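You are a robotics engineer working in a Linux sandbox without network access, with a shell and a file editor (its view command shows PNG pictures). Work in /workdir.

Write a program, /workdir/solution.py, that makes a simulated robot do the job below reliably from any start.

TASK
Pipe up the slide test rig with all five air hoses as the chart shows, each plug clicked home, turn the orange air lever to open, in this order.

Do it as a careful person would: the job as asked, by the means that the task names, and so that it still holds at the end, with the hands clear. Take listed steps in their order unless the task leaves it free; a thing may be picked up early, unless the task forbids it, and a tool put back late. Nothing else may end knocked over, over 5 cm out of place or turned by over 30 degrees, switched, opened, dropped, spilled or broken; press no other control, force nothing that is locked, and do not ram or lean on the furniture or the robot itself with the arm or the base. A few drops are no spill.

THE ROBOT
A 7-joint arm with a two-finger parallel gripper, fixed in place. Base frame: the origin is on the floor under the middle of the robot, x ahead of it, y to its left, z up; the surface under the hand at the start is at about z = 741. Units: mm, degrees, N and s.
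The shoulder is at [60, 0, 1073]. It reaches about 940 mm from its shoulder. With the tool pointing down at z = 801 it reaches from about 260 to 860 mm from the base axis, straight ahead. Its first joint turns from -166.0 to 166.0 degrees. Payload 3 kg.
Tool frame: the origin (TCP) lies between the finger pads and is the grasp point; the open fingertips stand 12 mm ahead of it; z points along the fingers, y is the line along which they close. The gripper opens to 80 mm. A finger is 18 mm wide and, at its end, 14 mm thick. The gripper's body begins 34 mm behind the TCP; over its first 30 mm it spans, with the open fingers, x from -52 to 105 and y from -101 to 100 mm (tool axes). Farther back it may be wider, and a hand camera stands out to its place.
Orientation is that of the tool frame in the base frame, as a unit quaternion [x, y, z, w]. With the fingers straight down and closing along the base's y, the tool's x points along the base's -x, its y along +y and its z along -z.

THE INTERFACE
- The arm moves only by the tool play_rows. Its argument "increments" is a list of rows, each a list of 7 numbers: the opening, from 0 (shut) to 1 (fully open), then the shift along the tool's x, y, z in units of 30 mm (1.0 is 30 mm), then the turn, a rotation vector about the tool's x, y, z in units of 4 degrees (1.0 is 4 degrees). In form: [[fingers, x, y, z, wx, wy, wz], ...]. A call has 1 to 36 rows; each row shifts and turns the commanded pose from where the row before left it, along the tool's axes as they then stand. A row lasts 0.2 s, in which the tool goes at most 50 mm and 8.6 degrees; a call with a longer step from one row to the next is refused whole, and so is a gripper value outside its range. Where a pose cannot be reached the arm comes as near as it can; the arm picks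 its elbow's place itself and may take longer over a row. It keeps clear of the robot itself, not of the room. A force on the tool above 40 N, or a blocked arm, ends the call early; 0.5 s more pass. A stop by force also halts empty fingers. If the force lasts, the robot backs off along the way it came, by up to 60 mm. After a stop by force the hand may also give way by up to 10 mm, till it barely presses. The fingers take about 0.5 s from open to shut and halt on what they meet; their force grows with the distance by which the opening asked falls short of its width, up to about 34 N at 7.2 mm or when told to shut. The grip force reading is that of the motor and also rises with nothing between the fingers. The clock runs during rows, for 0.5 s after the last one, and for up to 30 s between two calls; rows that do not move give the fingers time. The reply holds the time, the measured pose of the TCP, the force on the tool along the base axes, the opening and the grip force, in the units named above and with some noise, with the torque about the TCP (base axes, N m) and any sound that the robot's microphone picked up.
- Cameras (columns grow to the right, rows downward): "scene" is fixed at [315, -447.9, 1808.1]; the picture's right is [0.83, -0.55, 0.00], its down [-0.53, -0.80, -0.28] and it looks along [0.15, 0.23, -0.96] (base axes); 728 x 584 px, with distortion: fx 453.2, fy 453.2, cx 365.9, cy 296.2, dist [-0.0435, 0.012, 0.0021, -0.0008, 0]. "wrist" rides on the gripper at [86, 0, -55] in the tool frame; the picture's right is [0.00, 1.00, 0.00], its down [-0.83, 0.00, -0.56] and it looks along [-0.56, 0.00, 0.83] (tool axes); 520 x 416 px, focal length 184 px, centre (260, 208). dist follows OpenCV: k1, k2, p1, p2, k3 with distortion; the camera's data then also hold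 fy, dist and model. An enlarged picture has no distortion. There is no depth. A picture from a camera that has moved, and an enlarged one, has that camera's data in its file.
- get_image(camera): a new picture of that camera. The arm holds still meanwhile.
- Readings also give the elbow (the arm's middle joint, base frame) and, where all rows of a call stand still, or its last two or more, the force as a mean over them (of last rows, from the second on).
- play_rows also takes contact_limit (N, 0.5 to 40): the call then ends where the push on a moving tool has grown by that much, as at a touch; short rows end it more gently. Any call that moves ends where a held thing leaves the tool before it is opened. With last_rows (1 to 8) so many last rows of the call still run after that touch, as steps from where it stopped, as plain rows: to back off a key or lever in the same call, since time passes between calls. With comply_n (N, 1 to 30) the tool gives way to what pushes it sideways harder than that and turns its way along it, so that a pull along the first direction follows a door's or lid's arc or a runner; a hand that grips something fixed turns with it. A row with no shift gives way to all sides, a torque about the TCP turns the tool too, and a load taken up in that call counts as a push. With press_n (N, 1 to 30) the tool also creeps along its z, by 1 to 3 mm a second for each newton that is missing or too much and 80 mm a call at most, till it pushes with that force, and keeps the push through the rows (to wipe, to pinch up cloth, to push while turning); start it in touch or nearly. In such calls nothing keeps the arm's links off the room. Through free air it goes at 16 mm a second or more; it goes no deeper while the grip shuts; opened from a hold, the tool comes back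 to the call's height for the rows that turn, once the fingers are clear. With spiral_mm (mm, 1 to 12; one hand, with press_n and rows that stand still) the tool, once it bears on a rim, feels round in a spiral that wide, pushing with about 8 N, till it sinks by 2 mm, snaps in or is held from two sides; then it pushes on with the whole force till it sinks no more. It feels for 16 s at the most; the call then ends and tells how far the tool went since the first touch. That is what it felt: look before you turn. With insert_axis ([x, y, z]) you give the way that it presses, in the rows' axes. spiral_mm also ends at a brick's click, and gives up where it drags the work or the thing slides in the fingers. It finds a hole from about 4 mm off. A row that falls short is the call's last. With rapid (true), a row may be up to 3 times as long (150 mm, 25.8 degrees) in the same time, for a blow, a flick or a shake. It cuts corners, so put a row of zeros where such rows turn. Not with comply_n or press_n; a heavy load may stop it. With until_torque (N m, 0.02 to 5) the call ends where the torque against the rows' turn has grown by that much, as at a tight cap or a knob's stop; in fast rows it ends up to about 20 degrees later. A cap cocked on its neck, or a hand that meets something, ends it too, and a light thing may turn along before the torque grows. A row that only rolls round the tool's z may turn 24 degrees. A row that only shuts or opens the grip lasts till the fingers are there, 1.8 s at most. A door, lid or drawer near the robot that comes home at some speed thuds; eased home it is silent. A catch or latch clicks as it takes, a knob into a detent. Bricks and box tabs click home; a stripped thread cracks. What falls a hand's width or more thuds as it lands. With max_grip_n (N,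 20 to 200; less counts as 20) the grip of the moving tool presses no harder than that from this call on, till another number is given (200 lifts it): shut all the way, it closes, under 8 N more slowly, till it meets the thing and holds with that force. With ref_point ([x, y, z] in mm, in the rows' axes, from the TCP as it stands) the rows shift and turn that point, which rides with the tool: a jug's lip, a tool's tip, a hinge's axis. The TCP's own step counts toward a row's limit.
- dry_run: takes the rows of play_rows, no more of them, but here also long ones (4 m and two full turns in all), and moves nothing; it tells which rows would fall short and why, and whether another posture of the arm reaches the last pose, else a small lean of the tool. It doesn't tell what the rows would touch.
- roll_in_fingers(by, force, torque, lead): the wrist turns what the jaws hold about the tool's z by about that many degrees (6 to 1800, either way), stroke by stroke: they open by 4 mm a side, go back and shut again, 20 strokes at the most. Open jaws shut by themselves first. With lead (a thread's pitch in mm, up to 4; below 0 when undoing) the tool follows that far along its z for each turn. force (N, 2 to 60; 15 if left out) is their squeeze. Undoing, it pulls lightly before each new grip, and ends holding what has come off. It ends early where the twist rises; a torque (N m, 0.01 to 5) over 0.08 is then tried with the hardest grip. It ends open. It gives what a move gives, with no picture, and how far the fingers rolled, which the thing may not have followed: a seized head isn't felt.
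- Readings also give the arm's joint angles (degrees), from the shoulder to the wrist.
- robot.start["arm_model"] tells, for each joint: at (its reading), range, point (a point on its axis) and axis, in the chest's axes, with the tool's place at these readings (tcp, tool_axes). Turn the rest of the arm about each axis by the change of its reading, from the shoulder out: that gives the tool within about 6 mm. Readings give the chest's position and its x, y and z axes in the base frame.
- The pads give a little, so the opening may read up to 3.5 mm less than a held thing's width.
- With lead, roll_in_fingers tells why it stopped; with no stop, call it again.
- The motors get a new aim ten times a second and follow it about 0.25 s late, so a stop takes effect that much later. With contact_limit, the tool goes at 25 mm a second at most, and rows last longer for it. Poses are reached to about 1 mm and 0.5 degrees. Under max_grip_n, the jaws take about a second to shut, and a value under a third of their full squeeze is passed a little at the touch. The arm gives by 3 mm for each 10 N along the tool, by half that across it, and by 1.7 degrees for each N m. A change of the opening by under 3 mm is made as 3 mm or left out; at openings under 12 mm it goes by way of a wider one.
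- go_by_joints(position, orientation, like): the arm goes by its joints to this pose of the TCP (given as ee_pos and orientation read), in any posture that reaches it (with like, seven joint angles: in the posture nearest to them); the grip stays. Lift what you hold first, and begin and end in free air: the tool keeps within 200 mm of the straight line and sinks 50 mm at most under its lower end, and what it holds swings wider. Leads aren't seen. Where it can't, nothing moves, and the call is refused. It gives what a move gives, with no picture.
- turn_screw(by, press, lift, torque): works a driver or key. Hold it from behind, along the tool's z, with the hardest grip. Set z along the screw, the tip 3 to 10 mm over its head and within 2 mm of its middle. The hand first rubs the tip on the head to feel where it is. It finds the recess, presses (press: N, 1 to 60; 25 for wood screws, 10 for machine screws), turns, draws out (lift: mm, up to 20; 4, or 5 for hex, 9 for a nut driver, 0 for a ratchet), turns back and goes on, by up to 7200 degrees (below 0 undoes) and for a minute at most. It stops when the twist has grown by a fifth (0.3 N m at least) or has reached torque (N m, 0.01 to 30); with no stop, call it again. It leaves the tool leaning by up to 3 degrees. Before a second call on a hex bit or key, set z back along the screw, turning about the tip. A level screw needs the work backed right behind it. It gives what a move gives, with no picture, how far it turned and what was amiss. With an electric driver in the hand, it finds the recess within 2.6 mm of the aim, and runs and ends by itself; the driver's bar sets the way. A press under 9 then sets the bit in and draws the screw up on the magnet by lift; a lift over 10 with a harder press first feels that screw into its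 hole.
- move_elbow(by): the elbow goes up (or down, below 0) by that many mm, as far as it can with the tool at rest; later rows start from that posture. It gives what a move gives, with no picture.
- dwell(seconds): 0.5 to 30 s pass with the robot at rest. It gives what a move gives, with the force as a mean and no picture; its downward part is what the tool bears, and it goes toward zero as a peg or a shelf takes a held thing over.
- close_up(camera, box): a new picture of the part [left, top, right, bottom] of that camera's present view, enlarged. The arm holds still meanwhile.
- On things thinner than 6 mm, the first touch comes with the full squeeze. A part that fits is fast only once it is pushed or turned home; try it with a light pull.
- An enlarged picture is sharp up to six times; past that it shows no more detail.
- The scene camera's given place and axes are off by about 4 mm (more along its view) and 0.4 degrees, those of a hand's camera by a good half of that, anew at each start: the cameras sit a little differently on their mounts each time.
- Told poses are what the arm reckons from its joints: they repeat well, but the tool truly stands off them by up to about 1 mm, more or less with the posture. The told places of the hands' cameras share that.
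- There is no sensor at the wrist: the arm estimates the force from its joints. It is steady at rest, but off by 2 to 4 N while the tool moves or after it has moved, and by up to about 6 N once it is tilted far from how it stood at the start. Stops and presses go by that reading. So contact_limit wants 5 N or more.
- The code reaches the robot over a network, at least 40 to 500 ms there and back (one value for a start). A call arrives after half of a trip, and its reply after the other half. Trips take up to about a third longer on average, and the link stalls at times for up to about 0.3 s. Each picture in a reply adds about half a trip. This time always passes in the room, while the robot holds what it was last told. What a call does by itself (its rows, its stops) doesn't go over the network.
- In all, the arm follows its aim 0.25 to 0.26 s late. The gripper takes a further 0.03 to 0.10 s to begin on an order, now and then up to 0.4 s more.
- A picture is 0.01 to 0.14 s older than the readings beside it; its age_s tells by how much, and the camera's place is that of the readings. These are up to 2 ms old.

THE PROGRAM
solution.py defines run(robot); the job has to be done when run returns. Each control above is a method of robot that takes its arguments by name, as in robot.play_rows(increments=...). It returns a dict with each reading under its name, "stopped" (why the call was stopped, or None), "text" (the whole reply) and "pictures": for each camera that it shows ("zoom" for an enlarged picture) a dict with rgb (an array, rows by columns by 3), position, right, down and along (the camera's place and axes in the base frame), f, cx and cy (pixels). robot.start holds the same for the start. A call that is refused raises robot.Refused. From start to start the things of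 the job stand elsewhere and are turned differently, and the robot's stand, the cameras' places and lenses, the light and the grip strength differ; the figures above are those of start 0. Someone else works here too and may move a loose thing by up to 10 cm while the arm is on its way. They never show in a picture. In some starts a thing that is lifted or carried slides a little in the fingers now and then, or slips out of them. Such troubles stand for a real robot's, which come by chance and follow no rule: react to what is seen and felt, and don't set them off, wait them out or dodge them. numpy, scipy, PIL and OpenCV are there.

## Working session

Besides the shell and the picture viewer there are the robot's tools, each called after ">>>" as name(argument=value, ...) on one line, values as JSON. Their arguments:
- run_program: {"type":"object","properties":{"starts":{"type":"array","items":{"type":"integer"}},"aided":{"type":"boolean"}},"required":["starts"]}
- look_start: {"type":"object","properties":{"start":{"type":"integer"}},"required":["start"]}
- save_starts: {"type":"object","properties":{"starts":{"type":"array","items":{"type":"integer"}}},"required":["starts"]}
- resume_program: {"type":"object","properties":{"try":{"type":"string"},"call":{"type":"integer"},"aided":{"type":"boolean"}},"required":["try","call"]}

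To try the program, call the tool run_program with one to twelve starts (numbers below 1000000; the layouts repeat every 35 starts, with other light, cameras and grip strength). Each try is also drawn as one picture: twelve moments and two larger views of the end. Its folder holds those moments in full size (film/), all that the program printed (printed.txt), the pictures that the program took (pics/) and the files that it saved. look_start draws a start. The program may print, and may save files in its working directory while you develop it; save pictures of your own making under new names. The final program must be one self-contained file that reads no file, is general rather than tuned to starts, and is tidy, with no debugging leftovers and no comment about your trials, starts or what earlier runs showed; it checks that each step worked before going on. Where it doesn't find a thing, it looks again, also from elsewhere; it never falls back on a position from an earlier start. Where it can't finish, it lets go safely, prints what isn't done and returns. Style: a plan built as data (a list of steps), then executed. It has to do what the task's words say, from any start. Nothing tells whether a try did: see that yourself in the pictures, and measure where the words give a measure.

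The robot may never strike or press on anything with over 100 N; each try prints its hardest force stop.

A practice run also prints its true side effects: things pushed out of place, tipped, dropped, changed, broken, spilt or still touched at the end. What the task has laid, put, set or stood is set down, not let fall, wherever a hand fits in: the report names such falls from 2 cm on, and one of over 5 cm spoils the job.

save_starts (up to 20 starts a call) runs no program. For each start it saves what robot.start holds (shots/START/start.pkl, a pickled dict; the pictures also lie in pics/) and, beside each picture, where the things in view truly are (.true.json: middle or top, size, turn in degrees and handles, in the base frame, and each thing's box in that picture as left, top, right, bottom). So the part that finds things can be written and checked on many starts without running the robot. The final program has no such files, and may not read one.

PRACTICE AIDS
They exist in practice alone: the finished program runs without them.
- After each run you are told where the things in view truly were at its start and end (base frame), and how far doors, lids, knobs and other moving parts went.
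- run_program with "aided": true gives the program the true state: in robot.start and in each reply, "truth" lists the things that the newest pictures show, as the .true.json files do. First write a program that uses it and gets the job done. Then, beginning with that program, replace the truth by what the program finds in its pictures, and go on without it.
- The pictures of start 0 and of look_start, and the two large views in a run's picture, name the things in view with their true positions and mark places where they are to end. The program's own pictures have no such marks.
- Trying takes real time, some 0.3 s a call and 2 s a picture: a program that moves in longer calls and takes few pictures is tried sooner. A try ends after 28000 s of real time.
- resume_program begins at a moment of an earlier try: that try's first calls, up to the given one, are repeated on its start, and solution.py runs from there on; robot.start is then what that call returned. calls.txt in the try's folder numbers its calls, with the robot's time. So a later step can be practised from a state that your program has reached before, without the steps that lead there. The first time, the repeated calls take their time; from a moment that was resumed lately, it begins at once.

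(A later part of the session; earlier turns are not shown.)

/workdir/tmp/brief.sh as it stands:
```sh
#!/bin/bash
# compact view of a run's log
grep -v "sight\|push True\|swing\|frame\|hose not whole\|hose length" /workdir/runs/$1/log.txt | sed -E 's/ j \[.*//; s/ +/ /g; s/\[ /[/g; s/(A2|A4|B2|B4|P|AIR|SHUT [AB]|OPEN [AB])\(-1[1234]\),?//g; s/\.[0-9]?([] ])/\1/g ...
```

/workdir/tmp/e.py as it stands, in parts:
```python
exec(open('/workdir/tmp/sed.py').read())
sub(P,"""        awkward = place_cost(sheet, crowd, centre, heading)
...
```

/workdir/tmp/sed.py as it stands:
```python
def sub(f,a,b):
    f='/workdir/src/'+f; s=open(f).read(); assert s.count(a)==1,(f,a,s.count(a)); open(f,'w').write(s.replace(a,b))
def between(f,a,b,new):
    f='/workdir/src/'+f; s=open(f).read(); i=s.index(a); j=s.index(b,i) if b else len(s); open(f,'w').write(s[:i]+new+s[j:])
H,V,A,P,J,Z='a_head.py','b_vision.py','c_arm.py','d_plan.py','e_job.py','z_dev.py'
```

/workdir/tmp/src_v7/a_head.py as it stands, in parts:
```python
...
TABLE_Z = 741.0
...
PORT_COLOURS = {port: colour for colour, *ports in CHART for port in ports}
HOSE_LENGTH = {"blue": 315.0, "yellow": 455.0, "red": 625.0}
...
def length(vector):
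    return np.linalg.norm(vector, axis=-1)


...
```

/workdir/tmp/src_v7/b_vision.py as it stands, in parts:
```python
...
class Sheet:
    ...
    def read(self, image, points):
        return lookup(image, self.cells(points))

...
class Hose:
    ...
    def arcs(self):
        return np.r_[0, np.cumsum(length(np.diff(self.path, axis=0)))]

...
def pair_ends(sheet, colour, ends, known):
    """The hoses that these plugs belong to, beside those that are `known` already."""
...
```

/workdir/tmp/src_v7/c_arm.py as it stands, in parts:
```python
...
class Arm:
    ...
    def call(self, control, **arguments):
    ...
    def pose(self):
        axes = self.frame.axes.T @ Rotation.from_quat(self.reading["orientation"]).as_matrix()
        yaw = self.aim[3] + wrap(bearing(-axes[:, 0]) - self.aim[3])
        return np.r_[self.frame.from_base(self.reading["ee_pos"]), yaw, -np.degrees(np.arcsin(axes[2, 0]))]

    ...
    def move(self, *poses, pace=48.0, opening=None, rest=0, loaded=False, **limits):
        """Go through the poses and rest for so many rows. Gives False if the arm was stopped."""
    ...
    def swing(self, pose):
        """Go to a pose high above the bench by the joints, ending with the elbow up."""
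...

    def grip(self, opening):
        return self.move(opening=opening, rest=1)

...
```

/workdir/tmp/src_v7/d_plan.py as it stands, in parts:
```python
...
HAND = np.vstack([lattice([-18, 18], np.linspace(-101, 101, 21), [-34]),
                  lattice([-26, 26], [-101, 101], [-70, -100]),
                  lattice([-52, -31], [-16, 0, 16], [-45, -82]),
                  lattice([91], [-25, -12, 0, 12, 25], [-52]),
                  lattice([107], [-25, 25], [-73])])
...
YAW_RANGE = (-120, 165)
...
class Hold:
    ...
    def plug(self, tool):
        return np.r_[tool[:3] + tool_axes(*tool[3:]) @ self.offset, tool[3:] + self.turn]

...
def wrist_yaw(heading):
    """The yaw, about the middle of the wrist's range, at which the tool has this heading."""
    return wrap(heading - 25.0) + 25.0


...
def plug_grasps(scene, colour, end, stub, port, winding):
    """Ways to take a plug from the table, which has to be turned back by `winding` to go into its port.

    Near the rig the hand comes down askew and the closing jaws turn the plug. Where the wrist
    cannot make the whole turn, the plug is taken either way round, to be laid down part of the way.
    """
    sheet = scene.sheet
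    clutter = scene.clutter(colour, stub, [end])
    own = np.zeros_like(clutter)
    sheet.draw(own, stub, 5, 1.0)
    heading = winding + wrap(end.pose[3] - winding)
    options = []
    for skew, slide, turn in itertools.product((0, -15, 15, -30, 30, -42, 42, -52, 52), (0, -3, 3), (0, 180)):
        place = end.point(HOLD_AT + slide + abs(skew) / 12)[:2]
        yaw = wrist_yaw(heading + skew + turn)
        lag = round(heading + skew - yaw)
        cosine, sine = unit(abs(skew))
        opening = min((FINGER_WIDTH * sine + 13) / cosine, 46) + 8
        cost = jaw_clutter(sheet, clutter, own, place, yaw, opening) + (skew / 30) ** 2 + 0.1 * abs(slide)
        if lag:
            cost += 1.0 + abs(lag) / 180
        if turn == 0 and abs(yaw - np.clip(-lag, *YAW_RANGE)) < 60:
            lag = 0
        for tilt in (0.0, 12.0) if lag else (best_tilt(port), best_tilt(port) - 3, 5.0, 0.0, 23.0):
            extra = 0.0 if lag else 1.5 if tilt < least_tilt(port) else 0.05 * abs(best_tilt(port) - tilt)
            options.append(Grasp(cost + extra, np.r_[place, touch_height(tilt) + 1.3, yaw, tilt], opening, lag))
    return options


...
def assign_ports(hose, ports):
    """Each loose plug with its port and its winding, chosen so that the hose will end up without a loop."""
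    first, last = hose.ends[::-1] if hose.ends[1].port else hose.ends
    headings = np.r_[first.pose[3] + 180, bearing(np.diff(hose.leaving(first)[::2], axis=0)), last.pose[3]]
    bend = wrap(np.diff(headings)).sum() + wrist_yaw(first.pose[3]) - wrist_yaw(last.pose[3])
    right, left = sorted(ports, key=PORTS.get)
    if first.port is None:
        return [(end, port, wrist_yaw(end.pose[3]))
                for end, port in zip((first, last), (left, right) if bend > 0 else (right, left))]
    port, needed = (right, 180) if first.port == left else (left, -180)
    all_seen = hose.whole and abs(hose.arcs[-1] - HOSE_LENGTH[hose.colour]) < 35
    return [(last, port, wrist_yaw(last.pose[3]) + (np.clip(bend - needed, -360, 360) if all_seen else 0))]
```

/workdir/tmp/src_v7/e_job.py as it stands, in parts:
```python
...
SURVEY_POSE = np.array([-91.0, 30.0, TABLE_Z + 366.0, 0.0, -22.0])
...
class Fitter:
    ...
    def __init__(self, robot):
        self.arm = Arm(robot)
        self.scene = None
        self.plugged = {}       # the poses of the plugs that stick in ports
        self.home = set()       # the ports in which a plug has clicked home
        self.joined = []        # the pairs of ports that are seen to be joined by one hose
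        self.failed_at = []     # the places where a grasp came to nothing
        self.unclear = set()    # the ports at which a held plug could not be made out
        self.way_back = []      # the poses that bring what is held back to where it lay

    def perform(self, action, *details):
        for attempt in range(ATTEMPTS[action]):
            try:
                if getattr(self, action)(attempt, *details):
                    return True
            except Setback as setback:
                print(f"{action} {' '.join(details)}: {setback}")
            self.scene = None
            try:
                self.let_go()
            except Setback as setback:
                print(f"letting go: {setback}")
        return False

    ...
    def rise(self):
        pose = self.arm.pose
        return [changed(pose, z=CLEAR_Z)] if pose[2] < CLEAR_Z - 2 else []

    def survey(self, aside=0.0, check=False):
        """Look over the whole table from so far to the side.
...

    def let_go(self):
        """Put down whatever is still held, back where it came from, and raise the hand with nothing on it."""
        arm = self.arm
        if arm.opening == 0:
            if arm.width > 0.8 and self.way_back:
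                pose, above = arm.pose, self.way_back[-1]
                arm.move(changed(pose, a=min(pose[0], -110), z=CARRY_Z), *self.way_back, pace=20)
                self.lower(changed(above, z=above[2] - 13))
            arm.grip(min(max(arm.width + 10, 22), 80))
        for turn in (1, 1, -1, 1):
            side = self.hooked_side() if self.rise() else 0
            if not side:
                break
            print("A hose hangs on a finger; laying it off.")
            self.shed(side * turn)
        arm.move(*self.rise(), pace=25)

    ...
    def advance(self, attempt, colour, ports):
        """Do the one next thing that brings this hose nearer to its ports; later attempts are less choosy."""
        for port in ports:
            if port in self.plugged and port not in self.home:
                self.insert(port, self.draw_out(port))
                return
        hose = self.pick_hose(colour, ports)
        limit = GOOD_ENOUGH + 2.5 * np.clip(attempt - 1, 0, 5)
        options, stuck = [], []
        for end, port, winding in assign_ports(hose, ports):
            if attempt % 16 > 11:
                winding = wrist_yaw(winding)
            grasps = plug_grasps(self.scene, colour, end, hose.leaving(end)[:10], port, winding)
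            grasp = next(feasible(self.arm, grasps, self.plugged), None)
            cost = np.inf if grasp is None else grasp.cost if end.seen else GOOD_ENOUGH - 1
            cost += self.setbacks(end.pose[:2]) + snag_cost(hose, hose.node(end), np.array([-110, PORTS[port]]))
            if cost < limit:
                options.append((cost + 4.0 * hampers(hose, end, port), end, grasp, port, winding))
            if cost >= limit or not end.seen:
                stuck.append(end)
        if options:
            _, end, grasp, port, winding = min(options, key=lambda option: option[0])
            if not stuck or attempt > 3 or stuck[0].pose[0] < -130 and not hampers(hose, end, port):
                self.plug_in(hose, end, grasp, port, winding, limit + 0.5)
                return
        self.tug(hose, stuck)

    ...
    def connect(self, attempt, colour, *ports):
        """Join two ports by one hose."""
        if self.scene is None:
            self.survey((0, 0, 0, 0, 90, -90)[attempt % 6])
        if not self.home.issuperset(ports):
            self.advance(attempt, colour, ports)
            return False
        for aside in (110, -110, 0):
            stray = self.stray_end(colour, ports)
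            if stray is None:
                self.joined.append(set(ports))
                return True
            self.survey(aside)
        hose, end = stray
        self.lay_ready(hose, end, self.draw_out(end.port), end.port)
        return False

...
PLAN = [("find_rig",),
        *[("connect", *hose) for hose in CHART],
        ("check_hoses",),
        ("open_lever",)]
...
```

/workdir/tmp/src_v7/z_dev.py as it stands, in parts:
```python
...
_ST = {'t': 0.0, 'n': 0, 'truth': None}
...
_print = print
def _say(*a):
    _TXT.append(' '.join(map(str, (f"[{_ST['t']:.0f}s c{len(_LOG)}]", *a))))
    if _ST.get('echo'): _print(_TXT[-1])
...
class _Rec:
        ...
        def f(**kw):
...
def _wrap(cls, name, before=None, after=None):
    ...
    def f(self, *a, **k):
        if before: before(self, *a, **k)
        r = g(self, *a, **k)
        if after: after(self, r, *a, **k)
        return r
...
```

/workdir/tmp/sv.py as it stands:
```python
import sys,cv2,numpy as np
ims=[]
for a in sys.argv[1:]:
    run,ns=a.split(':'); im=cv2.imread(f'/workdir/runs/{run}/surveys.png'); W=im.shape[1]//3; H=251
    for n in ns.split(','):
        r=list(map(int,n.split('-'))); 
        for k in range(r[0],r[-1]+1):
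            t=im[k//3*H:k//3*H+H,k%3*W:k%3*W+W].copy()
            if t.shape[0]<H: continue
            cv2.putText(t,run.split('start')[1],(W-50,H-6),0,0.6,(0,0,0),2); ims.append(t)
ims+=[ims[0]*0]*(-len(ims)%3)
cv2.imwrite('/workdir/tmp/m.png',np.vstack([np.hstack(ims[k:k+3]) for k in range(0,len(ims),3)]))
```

```bash
cd /workdir && python3 tmp/sv.py 034_start30:3-10,15,18,19,20 && cat src/b_vision.py | sed -n 235,465p
```

```text
    def read(self, image, points):
        return lookup(image, self.cells(points))

    def draw(self, image, points, width, value):
        line = np.round(self.cells(points) * 8).astype(np.int32)
        cv2.polylines(image, [line], False, value, int(width), shift=3)


def find_plugs(sheet, colour):
    """The poses of the plugs of one colour that lie on the table."""
    view, tint, plugs = sheet.view, sheet.maps[colour].copy(), []
    for _ in range(16):
        bulk = cv2.GaussianBlur(tint, (0, 0), 4.5)
        if bulk.max() < 0.55:
            break
        peak = np.unravel_index(bulk.argmax(), bulk.shape) + sheet.low
        trials = lattice(peak[0] + np.arange(-6, 7, 3), peak[1] + np.arange(-6, 7, 3),
                         [PLUG_Z], np.arange(-180, 180, 15), [0])
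        trials[:, :2] += 5.0 * unit(trials[:, 3])
        pose, likeness = maximise(lambda poses: plug_likeness(view, colour, poses),
                                  trials[plug_likeness(view, colour, trials).argmax()], [1.5, 1.5, 0, 8, 0], 4, 120)
        if likeness > 0.7 and pose[0] < -8 and all(length(pose[:2] - other[:2]) > 10 for other in plugs):
            plugs.append(fit_plug(view, colour, pose, [1, 1, 0, 3, 0])[0])
            sheet.draw(tint, pose[:2] + np.array([[-11.0], [1.0]]) * unit(pose[3]), 13, 0.0)
        else:
            sheet.draw(tint, np.array([peak, peak]), 12, 0.0)
    return plugs


def trace_hose(sheet, colour, start, heading, goals=(), taken=(), limit=np.inf, step=4.0):
    """Follow a hose from a plug's boot by a beam search, off the paths that other hoses have `taken`.

    `goals` are the (place, heading) of the other boots. Gives the cheapest path to each goal
    that is reached, as {index: (cost, path)}, and under None the part that is clearly seen.
    """
    own = cv2.GaussianBlur(sheet.maps[colour], (0, 0), 1.2)
    others = sheet.other_than(colour)
    bodies = [(place + np.array([[12.0], [32.0]]) * unit(toward), 15) for place, toward in goals]
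    for line, width in bodies + [(path, 6) for path in taken]:
        sheet.draw(own, line, width, 0.0)
        sheet.draw(others, line, width, 1.0)
    toll = np.minimum(1.0 - np.minimum(own / 0.85, 1.0), 1.0 - 0.45 * np.minimum(others, 1.0))
    turns = np.array([-36, -22, -12, -5, 0, 5, 12, 22, 36.0])
    paths, headings, costs, doubled = np.array([[start]]), np.array([heading]), np.zeros(1), np.zeros(1)
    results = {None: (0.0, paths[0])}
    full = HOSE_LENGTH[colour]
    for count in range(1, int(min(1.2 * full, limit) / step)):
        parent = np.repeat(np.arange(len(paths)), len(turns))
        turn = np.tile(turns, len(paths))
        headings = headings[parent] + turn
        tips = paths[parent, -1] + step * unit(headings)
        costs = costs[parent] + 1.0 - sheet.read(1.0 - toll, tips) + 1.6 * (turn / 36) ** 2
        order = np.argsort(costs)
        keys = np.round(at_height(tips / 2.5, headings / 20))[order] @ [1e6, 1e3, 1]
        keep = order[np.sort(np.unique(keys, return_index=True)[1])[:240]]
        paths = np.concatenate([paths[parent[keep]], tips[keep, None]], axis=1)
        on_itself = length(paths[:, :-5] - paths[:, -1:]).min(axis=1, initial=np.inf) < 3.5
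        doubled = (doubled[parent[keep]] + 1) * on_itself
        headings, costs = headings[keep], costs[keep] + 0.9 * (doubled > 4)
        if count * step < full and costs[0] - 0.5 * count < results[None][0]:
            results[None] = (costs[0] - 0.5 * count, paths[0])
        for index, (place, toward) in enumerate(goals):
            arrived = (length(paths[:, -1] - place) < 5) & (np.abs(wrap(headings - toward)) < 60)
            if arrived.any() and count * step > 0.5 * full:
                cost = costs[arrived.argmax()] + max(0.1 * (count * step - full), 0.18 * (full - count * step))
                if cost < results.get(index, (0.45 * full / step,))[0]:
                    results[index] = (cost, paths[arrived.argmax()])
    return results


@dataclass(eq=False)
class End:
    """One plug of a hose, and the port that it sits in, if any."""
    pose: np.ndarray
    port: str = None
    seen: bool = True

    def point(self, along):
        return self.pose[:3] + along * plug_axis(self.pose)


@dataclass(eq=False)
class Hose:
    """`path` runs from the first end's boot to the last one's; `whole` if it was seen all the way.

    `covered` marks the nodes of the path that another strand lies across.
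    """
    colour: str
    ends: list
    path: np.ndarray
    whole: bool
    covered: np.ndarray = None

    @property
    def arcs(self):
        return np.r_[0, np.cumsum(length(np.diff(self.path, axis=0)))]

    def node(self, end):
        return 0 if end is self.ends[0] else len(self.path) - 1

    def slack(self, end):
        """The length of hose from this end to each node."""
        return np.abs(self.arcs - self.arcs[self.node(end)])

    def least_slack(self, end):
        """The same, allowing that the trace may have changed strands where the hose meets itself."""
        slack = self.slack(end)
        nearest = np.where(length(self.path[:, None] - self.path) < 14, slack, np.inf).min(axis=1)
        return (nearest + np.abs(slack[:, None] - slack)).min(axis=1)

    def leaving(self, end):
        return self.path if end is self.ends[0] else self.path[::-1]


def locate(hose, node, survey, views):
    """Where a node of a hose is in space: near the survey's line of sight, where the near views see it too."""
    stretch = at_height(hose.path[node - 2:node + 3], HOSE_Z)
    trials = lattice(np.arange(-5, 5.1, 0.8), np.arange(-5, 5.1, 0.8), np.arange(-2, 70, 1.5))
    heights = HOSE_Z + trials[:, 2:]
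    points = at_height(survey.cast(stretch, heights[..., None]) + trials[:, None, :2], heights)
    match = 1.0
    for view in views:
        blur = 1.5 * view.focal / length(view.eye - stretch[2])
        match = match * lookup(cv2.GaussianBlur(view.maps[hose.colour], (0, 0), blur), view.project(points))
    match = match.mean(axis=1)
    best = (match - 0.012 * length(trials[:, :2]) - 0.002 * trials[:, 2]).argmax()
    if match[best] < 0.3:
        raise Setback(f"the {hose.colour} hose is no longer where it was")
    return points[best, 2]


def stretch_about(sheet, colour, place, heading):
    """A short path of a hose on both sides of a place on it, and that place's number in the path."""
    back, onward = (trace_hose(sheet, colour, place, heading + turn, limit=44)[None][1] for turn in (180, 0))
    return np.vstack([back[::-1], onward[1:]]), len(back) - 1


def seated_pose(port):
    return np.array([SEATED_A, PORTS[port], PORT_Z, 0.0, 0.0])


def find_in_port(view, port):
    """The pose of a plug of the port's colour that sticks in it, or None."""
    colour = PORT_COLOURS[port]
    trials = seated_pose(port) + lattice(np.arange(-10, 3, 2), [-1.5, 0, 1.5], [0], [0], [0])
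    likeness = view.sample(colour, plug_points(view, trials, PLUG_PARTS["body"])).mean(axis=1)
    likeness += plug_likeness(view, colour, trials)
    if likeness.max() < 1.3:
        return None
    pose, sharpness = fit_plug(view, colour, trials[likeness.argmax()], [1.5, 1, 0, 1, 0])
    return pose if sharpness > 0.25 else None


def is_seen_home(view, port):
    pose = find_in_port(view, port)
    return pose is not None and pose[0] > SEATED_A - 2.2


def pair_ends(sheet, colour, ends, known):
    """The hoses that these plugs belong to, beside those that are `known` already."""
    taken = [hose.path for hose in known if hose.whole]
    boots = [sheet.view.cast(end.point(-PLUG_HALF - 1), HOSE_Z) for end in ends]
    traces, links = [], []
    for index, end in enumerate(ends):
        goals = [(boot, other.pose[3]) for boot, other in zip(boots, ends)]
        traces.append(trace_hose(sheet, colour, boots[index], end.pose[3] + 180, goals, taken))
        links += [(cost, index, other, path) for other, (cost, path) in traces[-1].items()
                  if other not in (None, index)]
    for index, other in itertools.combinations(range(len(ends)), 2):
        first, second = traces[index][None][1], traces[other][None][1]
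        path = np.vstack([first, second[::-1]])
        if length(np.diff(path, axis=0)).sum() < 1.15 * HOSE_LENGTH[colour]:
            links.append((1000 + length(first[-1] - second[-1]), index, other, path))
    hoses, free = [], set(range(len(ends)))
    for cost, index, other, path in sorted(links, key=lambda link: link[0]):
        if {index, other} <= free:
            free -= {index, other}
            hoses.append(Hose(colour, [ends[index], ends[other]], path, cost < 1000))
    for index in free:
        path = traces[index][None][1]
        heading = bearing(path[-1] - path[max(len(path) - 4, 0)])
        hidden = End(np.r_[path[-1] + PLUG_HALF * unit(heading), PLUG_Z, heading, 0], seen=False)
        hoses.append(Hose(colour, [ends[index], hidden], path, False))
    return hoses


class Scene:
    """The plugs and hoses in one view of the table; `plugged` gives the poses of the plugs in ports."""

    def __init__(self, view, low, high, plugged):
        self.sheet = Sheet(view, low, high)
        self.ends = {}
        for colour in HOSE_LENGTH:
            ends = [End(pose, port) for port, pose in plugged.items() if PORT_COLOURS[port] == colour]
            taken = [view.cast(end.pose[:3], PLUG_Z) for end in ends]
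            self.ends[colour] = ends + [End(pose) for pose in find_plugs(self.sheet, colour)
                                        if all(length(pose[:2] - place) > 14 for place in taken)]

    def hoses(self, colour, joined):
        """The hoses of one colour; `joined` holds the pairs of ports that a hose is known to join."""
        ends, hoses = self.ends[colour], []
        for ports in joined:
            pair = [end for end in ends if end.port in ports]
            if len(pair) == 2:
                hoses += pair_ends(self.sheet, colour, pair, hoses)
                ends = [end for end in ends if end not in pair]
        hoses += pair_ends(self.sheet, colour, ends, hoses)
        for hose in hoses:
            hose.covered = self.sheet.read(self.sheet.other_than(colour), hose.path) > 0.5
            for other in hoses:
                touching = length(hose.path[:, None] - other.path) < 5
                if other is hose:
                    touching &= np.abs(hose.arcs[:, None] - hose.arcs) > 40
                hose.covered |= touching.any(axis=1)
        return hoses

    def clutter(self, colour, own_path, own_ends=()):
        """A map of what lies on the table, but for the given part of a hose; plugs weigh more."""
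        sheet = self.sheet
        own = sheet.maps[colour].copy()
        sheet.draw(own, own_path, 9, 0.0)
        for end in own_ends:
            sheet.draw(own, np.array([end.point(-17)[:2], end.point(5)[:2]]), 19, 0.0)
        image = np.minimum(own + sheet.other_than(colour), 1.0)
        for end in itertools.chain(*self.ends.values()):
            if end.port is None and end not in own_ends:
                sheet.draw(image, np.array([end.point(-20)[:2], end.point(20)[:2]]), 5, 3.0)
                sheet.draw(image, np.array([end.point(-10)[:2], end.point(9)[:2]]), 12, 3.0)
        return image
```

View /workdir/tmp/m.png

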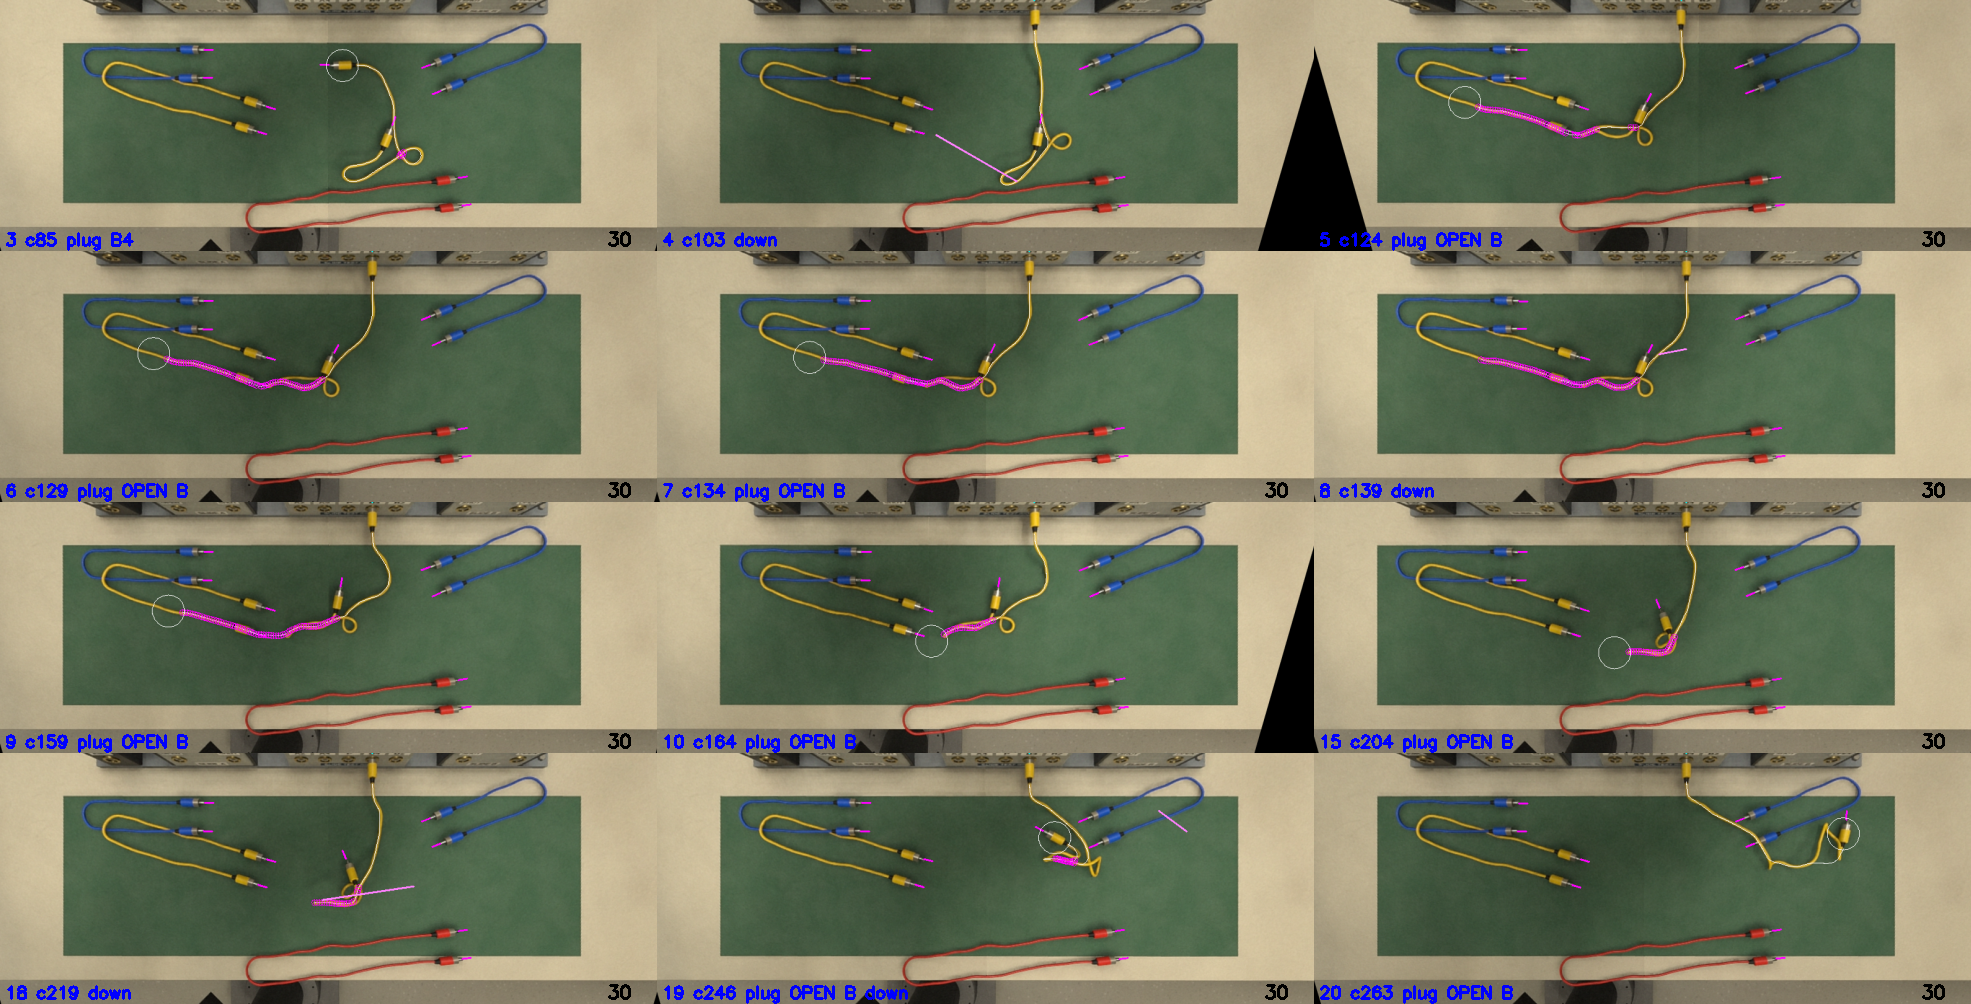

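```bash
cd /workdir && cat > tmp/e1.py <<'EOF'
exec(open('tmp/sed.py').read())
sub(V, '''def pair_ends(sheet, colour, ends, known):
    """The hoses that these plugs belong to, beside those that are `known` already."""
''', '''def pair_ends(sheet, colour, ends, known, none_hidden):
    """The hoses that these plugs belong to, beside those that are `known` already."""
''')
sub(V, '''        if length(np.diff(path, axis=0)).sum() < 1.15 * HOSE_LENGTH[colour]:
            links.append((1000 + length(first[-1] - second[-1]), index, other, path))
''', '''        excess = max(length(np.diff(path, axis=0)).sum() - 1.15 * HOSE_LENGTH[colour], 0)
        if none_hidden or not excess:
            links.append((1000 + length(first[-1] - second[-1]) + excess, index, other, path))
''')
sub(V, '''        ends, hoses = self.ends[colour], []
''', '''        ends, hoses = self.ends[colour], []
        none_hidden = len(ends) == list(PORT_COLOURS.values()).count(colour)
''')
sub(V, "hoses += pair_ends(self.sheet, colour, pair, hoses)", "hoses += pair_ends(self.sheet, colour, pair, hoses, True)")
sub(V, "hoses += pair_ends(self.sheet, colour, ends, hoses)", "hoses += pair_ends(self.sheet, colour, ends, hoses, none_hidden)")
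EOF
python3 tmp/e1.py; cat tmp/rl.py; cat tmp/adv.py | head -40; for r in 7 1 18 19; do echo == $r; tmp/brief.sh 034_start$r 150 | grep -v "strand\|play_rows  [0-9]*:  changed\|survey"; done | cut -c1-110 | awk '{printf "%s | ", $0} /==/{print ""}' | sed -E 's/array//g; s/ lag 0//g; s/\[[0-9]+s (c[0-9]+)\]/\1/g' | fold -w 4000 | head -c 100
```

```text
exec(open('/workdir/tmp/dev.py').read())
import re,os
def load(run):
    start,log=pickle.load(open(f'/workdir/runs/{run}/log.pkl','rb'))
    files=[f for f in sorted(glob.glob(f'/workdir/runs/{run}/pics/*.png'),key=lambda f:int(os.path.basename(f).split('_')[0])) if not os.path.basename(f).startswith('000')]
    k=0
    for name,kw,rep in log:
        for cam,p in rep['pictures'].items():
            p['file']=files[k]; k+=1
    assert k==len(files),(k,len(files))
    start['pictures']={c:{**json.load(open(f'/workdir/runs/{run}/pics/000_{c}.json')),'rgb':cv2.imread(f'/workdir/runs/{run}/pics/000_{c}.png')[:,:,::-1].copy()} for c in ('scene','wrist')}
    return start,log
def pic(rep):
    p=list(rep['pictures'].values())[0]
    return {**p,'rgb':cv2.imread(p['file'])[:,:,::-1].copy()}
def text(run):
    f=f'/workdir/runs/{run}/log.txt'
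    return open(f if os.path.exists(f) else f.replace('log.txt','printed.txt')).read()
class Dummy:
    class Refused(Exception): pass
    def __init__(s,start): s.start=start
def fitter(run):
    start,log=load(run); T=text(run)
    m=re.search(r'frame \[(.*?)\] (\S+) mount \[(.*?)\]',T); o=np.array(m[1].split(),float)
    f=Fitter(Dummy(start)); f.arm.frame=Frame(o[0],o[1],float(m[2]),o[2]); f.arm.mount=np.array(m[3].split(),float)
    calls={int(n):int(c) for c,n in re.findall(r'c(\d+)[^\]]*\] survey (\d+)',T)}
    def at(n):
        c=calls[n]; l,r=pic(log[c-2][2]),pic(log[c-1][2])
        f.scene=Scene(f.arm.view({**l,'rgb':np.hstack([l['rgb'],r['rgb']])}),TABLE_LOW,TABLE_HIGH,PORT_COLOURS)
        f.plugged={e.port:e for es in f.scene.ends.values() for e in es if e.port}
    return f,at,log
exec(open('/workdir/tmp/rl.py').read())
def show(run,n,colour,*ports):
    f,at,log=fitter(run); at(n)
    f.plug_in=lambda h,e,g,p,*a: print(run,n,'PLUG',p,e.pose[[0,1,3]],round(g.cost,1),g.pose,g.flipped)
    def tug(h):
        p=plan_tug(f.arm,f.scene,h,f.plugged,f.setbacks); print(run,n,'TUG',p and (p[0],len(h.path),p[1].pose,p[2]))
    f.tug=tug; t=time.time(); f.advance(colour,ports,0)
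if __name__=='__main__':
    for r in ('015_start6','015_start3','015_start11','015_start28'):
        show(r,0,'yellow','B4','OPEN B'); show(r,0,'yellow','A4','OPEN A')
    show('015_start6',5,'yellow','A4','OPEN A'); show('015_start6',7,'yellow','B4','OPEN B'); show('015_start6',9,'yellow','B4','OPEN B'); show('015_start11',10,'yellow','B4','OPEN B');show('015_start11',16,'red','P','AIR')
== 7 | 
c17 PLUG yellow OPEN B [-134 -19 90] cost 0 [-134 -26 757 90 12 ] wind 90 | c23 took cost 0 
```

```bash
cd /workdir && for r in 7 1 18 19 31 11; do echo "== $r"; grep "!!\|LAY\|passed its limit\|push False\|thud\|TUG\|lag -\?[1-9].* wind" runs/034_start$r/log.txt | sed -E 's/ +/ /g; s/\[[0-9]+s (c[0-9]+)\]/\1/; s/\[array.*//; s/connect [a-z]+ [A-Z0-9 ]*://; s/\[.*\] lag/lag/' | cut -c1-70 | tr '\n' '|'; echo; done
```

```text
== 7
c90 TUG blue |c110 !!  there is no room for the jaws|c115 !!  there is no room for the jaws|c118 TUG blue |c174 TUG blue |c194 TUG blue |c212 TUG blue |c228 !! A hose hangs on a finger; laying it off.|c239 TUG blue |c345 !! All five hoses are plugged in and the air lever is open.|
== 1
c36 TUG yellow |c74 TUG yellow |c95 TUG yellow |c104 !!  the jaws are not cleanly on the yellow hose|c113 TUG yellow |c117 !!  there is no room for the jaws|c120 TUG yellow |c124 !!  there is no room for the jaws|c127 PLUG yellow A4 lag -180 wind -90|c181 TUG blue |c199 TUG blue |c260 play_rows stopped in row 6: the force on the tool passed its limi|c292 TUG red |c330 PLUG red AIR lag 180 wind 270|c378 !! All five hoses are plugged in and the air lever is open.|
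== 18
c89 TUG blue |c107 TUG blue |c163 TUG blue |c225 LAY READY|c254 PLUG red AIR lag -360 wind -379|c270 PLUG red AIR lag -360 wind -311|c285 PLUG red AIR lag -360 wind -281|c300 PLUG red AIR lag -180 wind -271|c316 PLUG red AIR lag -360 wind -271|c331 PLUG red AIR lag -360 wind -302|c346 PLUG red AIR lag -360 wind -292|c362 PLUG red AIR lag -360 wind -271|c378 PLUG red AIR lag -360 wind -277|c401 !! no sight|c401 LAY READY|c443 !! All five hoses are plugged in and the air lever is open.|
== 19
c17 TUG yellow |c100 LAY READY|c128 TUG blue |c183 TUG blue |c201 TUG blue |c237 PLUG blue A2 lag -360 wind -329|c254 PLUG blue A2 lag -180 wind -274|c280 LAY READY|c309 TUG red |c325 !! A hose hangs on a finger; laying it off.|c389 !! All five hoses are plugged in and the air lever is open.|
== 31
c71 PLUG yellow A4 lag -180 wind -126|c114 LAY READY|c159 !!  no blue hose is to be seen|c162 TUG blue |c198 PLUG blue A2 lag -180 wind -126|c239 LAY READY|c298 !! All five hoses are plugged in and the air lever is open.|
== 11
c17 TUG yellow |c54 TUG yellow |c110 TUG yellow |c146 TUG blue |c164 TUG blue |c262 LAY READY|c321 !! All five hoses are plugged in and the air lever is open.|
```

```bash
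cd /workdir && python3 tmp/sv.py 034_start18:13-24 034_start19:12-14 && awk '/c254\] PLUG/{f=1} f' runs/034_start18/log.txt | grep -v survey | cut -c1-150 | head -40
```

```text
[345s c254] PLUG red AIR [-88.8 348.8 -18.9] cost 4.5 [-94.2 350.7 755.5  -3.9   0. ] lag -360 wind -379
[354s c260]   took cost 3.0 lag -360 [-95.1 348.8 755.5 -21.5   0. ] open 21 dz -0.5 w 11.8 j [ 45.  39.  21. 119. -30.  27.  66.]
[354s c260]   set down [-115.   415.3  755.7   90.     0. ]
[368s c267]   swing [-0.5, 12.8, 41.3, 97.5, -9.8, 94.8, -1.9]
[370s c270] hose length -17 [True, True]
[370s c270] PLUG red AIR [-116.2  424.2   49.1] cost 3.0 [-120.8  418.9  755.5   49.1    0. ] lag -360 wind -311
[380s c276]   took cost 3.0 lag -360 [-120.4  417.2  755.5   50.9    0. ] open 21 dz -0.5 w 11.8 j [ 61.  38.  14. 118. -20.  26.  -7.]
[380s c276]   set down [-175.   415.8  755.7   90.     0. ]
[391s c285] hose length -9 [True, True]
[391s c285] PLUG red AIR [-175.6  423.4   78.5] cost 3.0 [-177.   416.5  755.5   78.5    0. ] lag -360 wind -281
[400s c291]   took cost 3.0 lag -360 [-177.2  415.9  755.5   78.9    0. ] open 21 dz -0.2 w 11.8 j [ 53.  35.  22. 127. -33.  24. -21.]
[400s c291]   set down [-220.   422.8  755.7   90.     0. ]
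[411s c300] hose length -17 [True, True]
[411s c300] PLUG red AIR [-219.1  431.4   88.8] cost 3.0 [-219.2  426.9  755.5  -61.2    0. ] lag -180 wind -271
[424s c306]   took cost 3.0 lag -360 [-219.4  421.6  755.5   88.6    0. ] open 21 dz 0.3 w 11.8 j [ 44.  36.  32. 131. -48.  24. -17.]
[424s c306]   set down [-265.   427.5  755.7   90.     0. ]
[434s c313]   swing [0.3, 12.7, 40.4, 97.5, -9.7, 94.5, -2.6]
[436s c316] hose length -13 [True, True]
[436s c316] PLUG red AIR [-264.2  435.3   88.6] cost 3.0 [-264.4  428.3  755.5   88.6    0. ] lag -360 wind -271
[446s c322]   took cost 3.0 lag -360 [-264.8  427.2  755.5   90.4    0. ] open 21 dz -0.7 w 11.8 j [ 66.  28.  15. 139. -28.  15. -28.]
[446s c322]   set down [-220.   415.7  755.7   90.     0. ]
[457s c331] hose length -17 [True, True]
[457s c331] PLUG red AIR [-226.1  427.    58.2] cost 3.0 [-229.8  421.1  755.5   58.2    0. ] lag -360 wind -302
[468s c337]   took cost 3.0 lag -360 [-229.8  419.1  755.5   59.8    0. ] open 21 dz 0.1 w 11.5 j [ 62.  30.  17. 135. -29.  18.  -1.]
[468s c337]   set down [-205.   416.7  755.7   90.     0. ]
[479s c346] hose length -21 [True, True]
[479s c346] PLUG red AIR [-204.9  426.    67.7] cost 3.0 [-207.5  419.6  755.5   67.7    0. ] lag -360 wind -292
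[489s c352]   took cost 3.0 lag -360 [-207.5  417.6  755.5   68.4    0. ] open 21 dz 0.3 w 11.8 j [ 52.  34.  24. 131. -38.  22.  -5.]
[489s c352]   set down [-280.   413.6  755.7   90.     0. ]
[493s c354]     play_rows stopped in row 6: the force on the tool changed by as much as was aske [] F [-0.5, 0.4, 0.3]
[501s c362] hose length -25 [True, True]
[501s c362] PLUG red AIR [-280.6  422.6   88.8] cost 3.0 [-280.8  415.6  755.5   88.8    0. ] lag -360 wind -271
[510s c368]   took cost 3.0 lag -360 [-280.7  414.   755.5   89.6    0. ] open 21 dz 0.6 w 11.8 j [ 44.  32.  33. 140. -54.  21.  -9.]
[510s c368]   set down [-250.   418.3  755.7   90.     0. ]
[521s c375]   swing [2.2, 12.0, 47.2, 99.4, -7.0, 94.2, 6.3]
[523s c378] hose length -21 [True, True]
[523s c378] PLUG red AIR [-249.3  426.4   82.5] cost 3.0 [-250.2  419.5  755.5   82.5    0. ] lag -360 wind -277
[532s c384]   took cost 3.0 lag -360 [-250.4  418.5  755.5   83.3    0. ] open 21 dz -0.1 w 11.8 j [ 67.  28.  13. 139. -26.  15. -25.]
[532s c384]   set down [-220.   424.3  755.7   90.     0. ]
[542s c393] hose length -37 [True, True]
```

View /workdir/tmp/m.png

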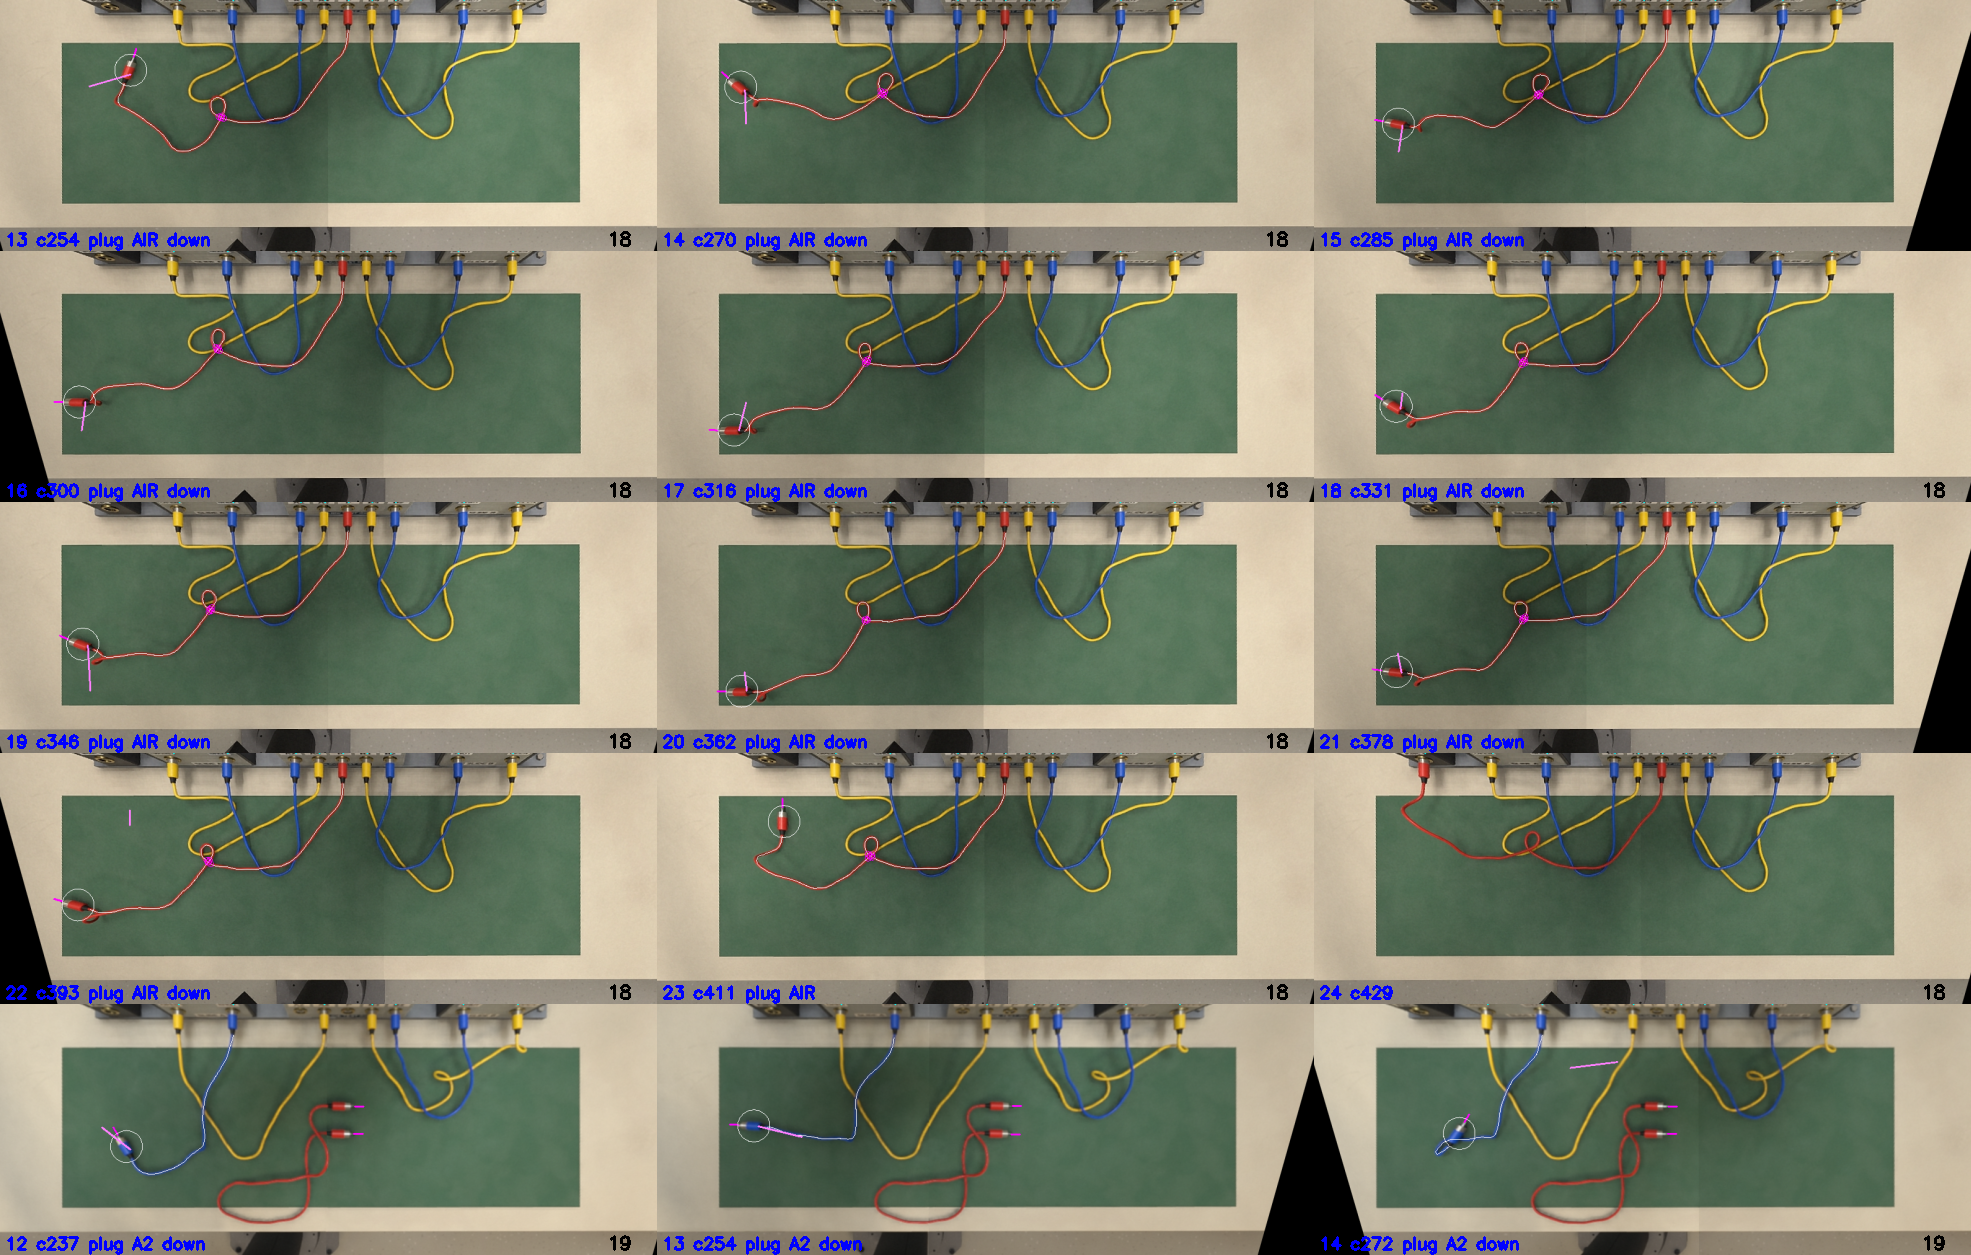

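```bash
cd /workdir && cat > tmp/e1.py <<'EOF'
exec(open('tmp/sed.py').read())
sub(P, '''    all_seen = hose.whole and abs(hose.arcs[-1] - HOSE_LENGTH[hose.colour]) < 35
    return [(last, port, wrist_yaw(last.pose[3]) + (np.clip(bend - needed, -360, 360) if all_seen else 0))]
''', '''    winding = wrist_yaw(last.pose[3]) + bend - needed
    all_seen = hose.whole and abs(hose.arcs[-1] - HOSE_LENGTH[hose.colour]) < 35
    return [(last, port, winding if all_seen and abs(winding) < 240 else wrist_yaw(last.pose[3]))]
''')
sub(P, '''        if turn == 0 and abs(yaw - np.clip(-lag, *YAW_RANGE)) < 60:
            lag = 0
''', '''        if turn == 0:
            lag = 0
''')
sub(P, '''    Near the rig the hand comes down askew and the closing jaws turn the plug. Where the wrist
    cannot make the whole turn, the plug is taken either way round, to be laid down part of the way.
''', '''    Near the rig the hand comes down askew and the closing jaws turn the plug. Where the wrist
    cannot make the whole turn, the plug is taken the other way round, to be laid down part of the way.
''')
sub(J, '''            if attempt % 16 > 11:
                winding = wrist_yaw(winding)
''', '')
sub(J, '''        self.way_back = []      # the poses that bring what is held back to where it lay
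''', '''        self.way_back = []      # the poses that bring what is held back to where it lay
        self.troubles = 0       # the number of setbacks in a row
''')
sub(J, '''                if getattr(self, action)(attempt, *details):
                    return True
            except Setback as setback:
''', '''                done = getattr(self, action)(attempt, *details)
                self.troubles = 0
                if done:
                    return True
            except Setback as setback:
                self.troubles += 1
''')
sub(J, '''    def let_go(self):
''', '''    def tip_hand(self):
        """Lean the hand to both sides over the mat, so that a hose that lies across its body slides off."""
        self.arm.move(*self.rise(), np.array([-190, 30, TABLE_Z + 150, 0, -10]))
        self.arm.rock()
        self.arm.swing(SURVEY_POSE)

    def let_go(self):
''')
sub(J, '''        if self.scene is None:
            self.survey((0, 0, 0, 0, 90, -90)[attempt % 6])
''', '''        if self.troubles % 6 == 3:
            self.tip_hand()
        if self.scene is None:
            self.survey((0, 0, 0, 0, 90, -90)[attempt % 6])
''')
sub(A, '''    def grip(self, opening):
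''', '''    def rock(self):
        """Lean the tool 64 degrees to one side, then to the other, and come back."""
        leans = [2] * 8 + [0] * 2 + [-2] * 16 + [0] * 2 + [2] * 8
        self.call("play_rows", increments=[[self.opening / 80, 0, 0, 0, lean, 0, 0] for lean in leans])

    def grip(self, opening):
''')
EOF
python3 tmp/e1.py; cat >> src/z_dev.py <<'EOF'
_wrap(Fitter, 'tip_hand', before=lambda self: _say('TIP HAND'))
EOF
python3 tmp/sv.py 034_start31:8-11 034_start7:5-7 034_start1:5-7,13,14; cat > tmp/sn2.py <<'EOF'
def snippet(f):
    f.home={'OPEN A','A4','B4','OPEN B','B2','SHUT B'}; f.joined=[{'OPEN A','A4'},{'B4','OPEN B'},{'B2','SHUT B'}]
    _ST['echo']=False
    for step in PLAN[4:]: f.perform(*step)
    for l in _TXT:
        if '!!' in l or 'TIP' in l or 'heard' in l or 'PLUG' in l: _print(l[:100])
EOF
python3 tmp/res.py tmp/sn2.py 034_start34
```

```text
(no output)
```

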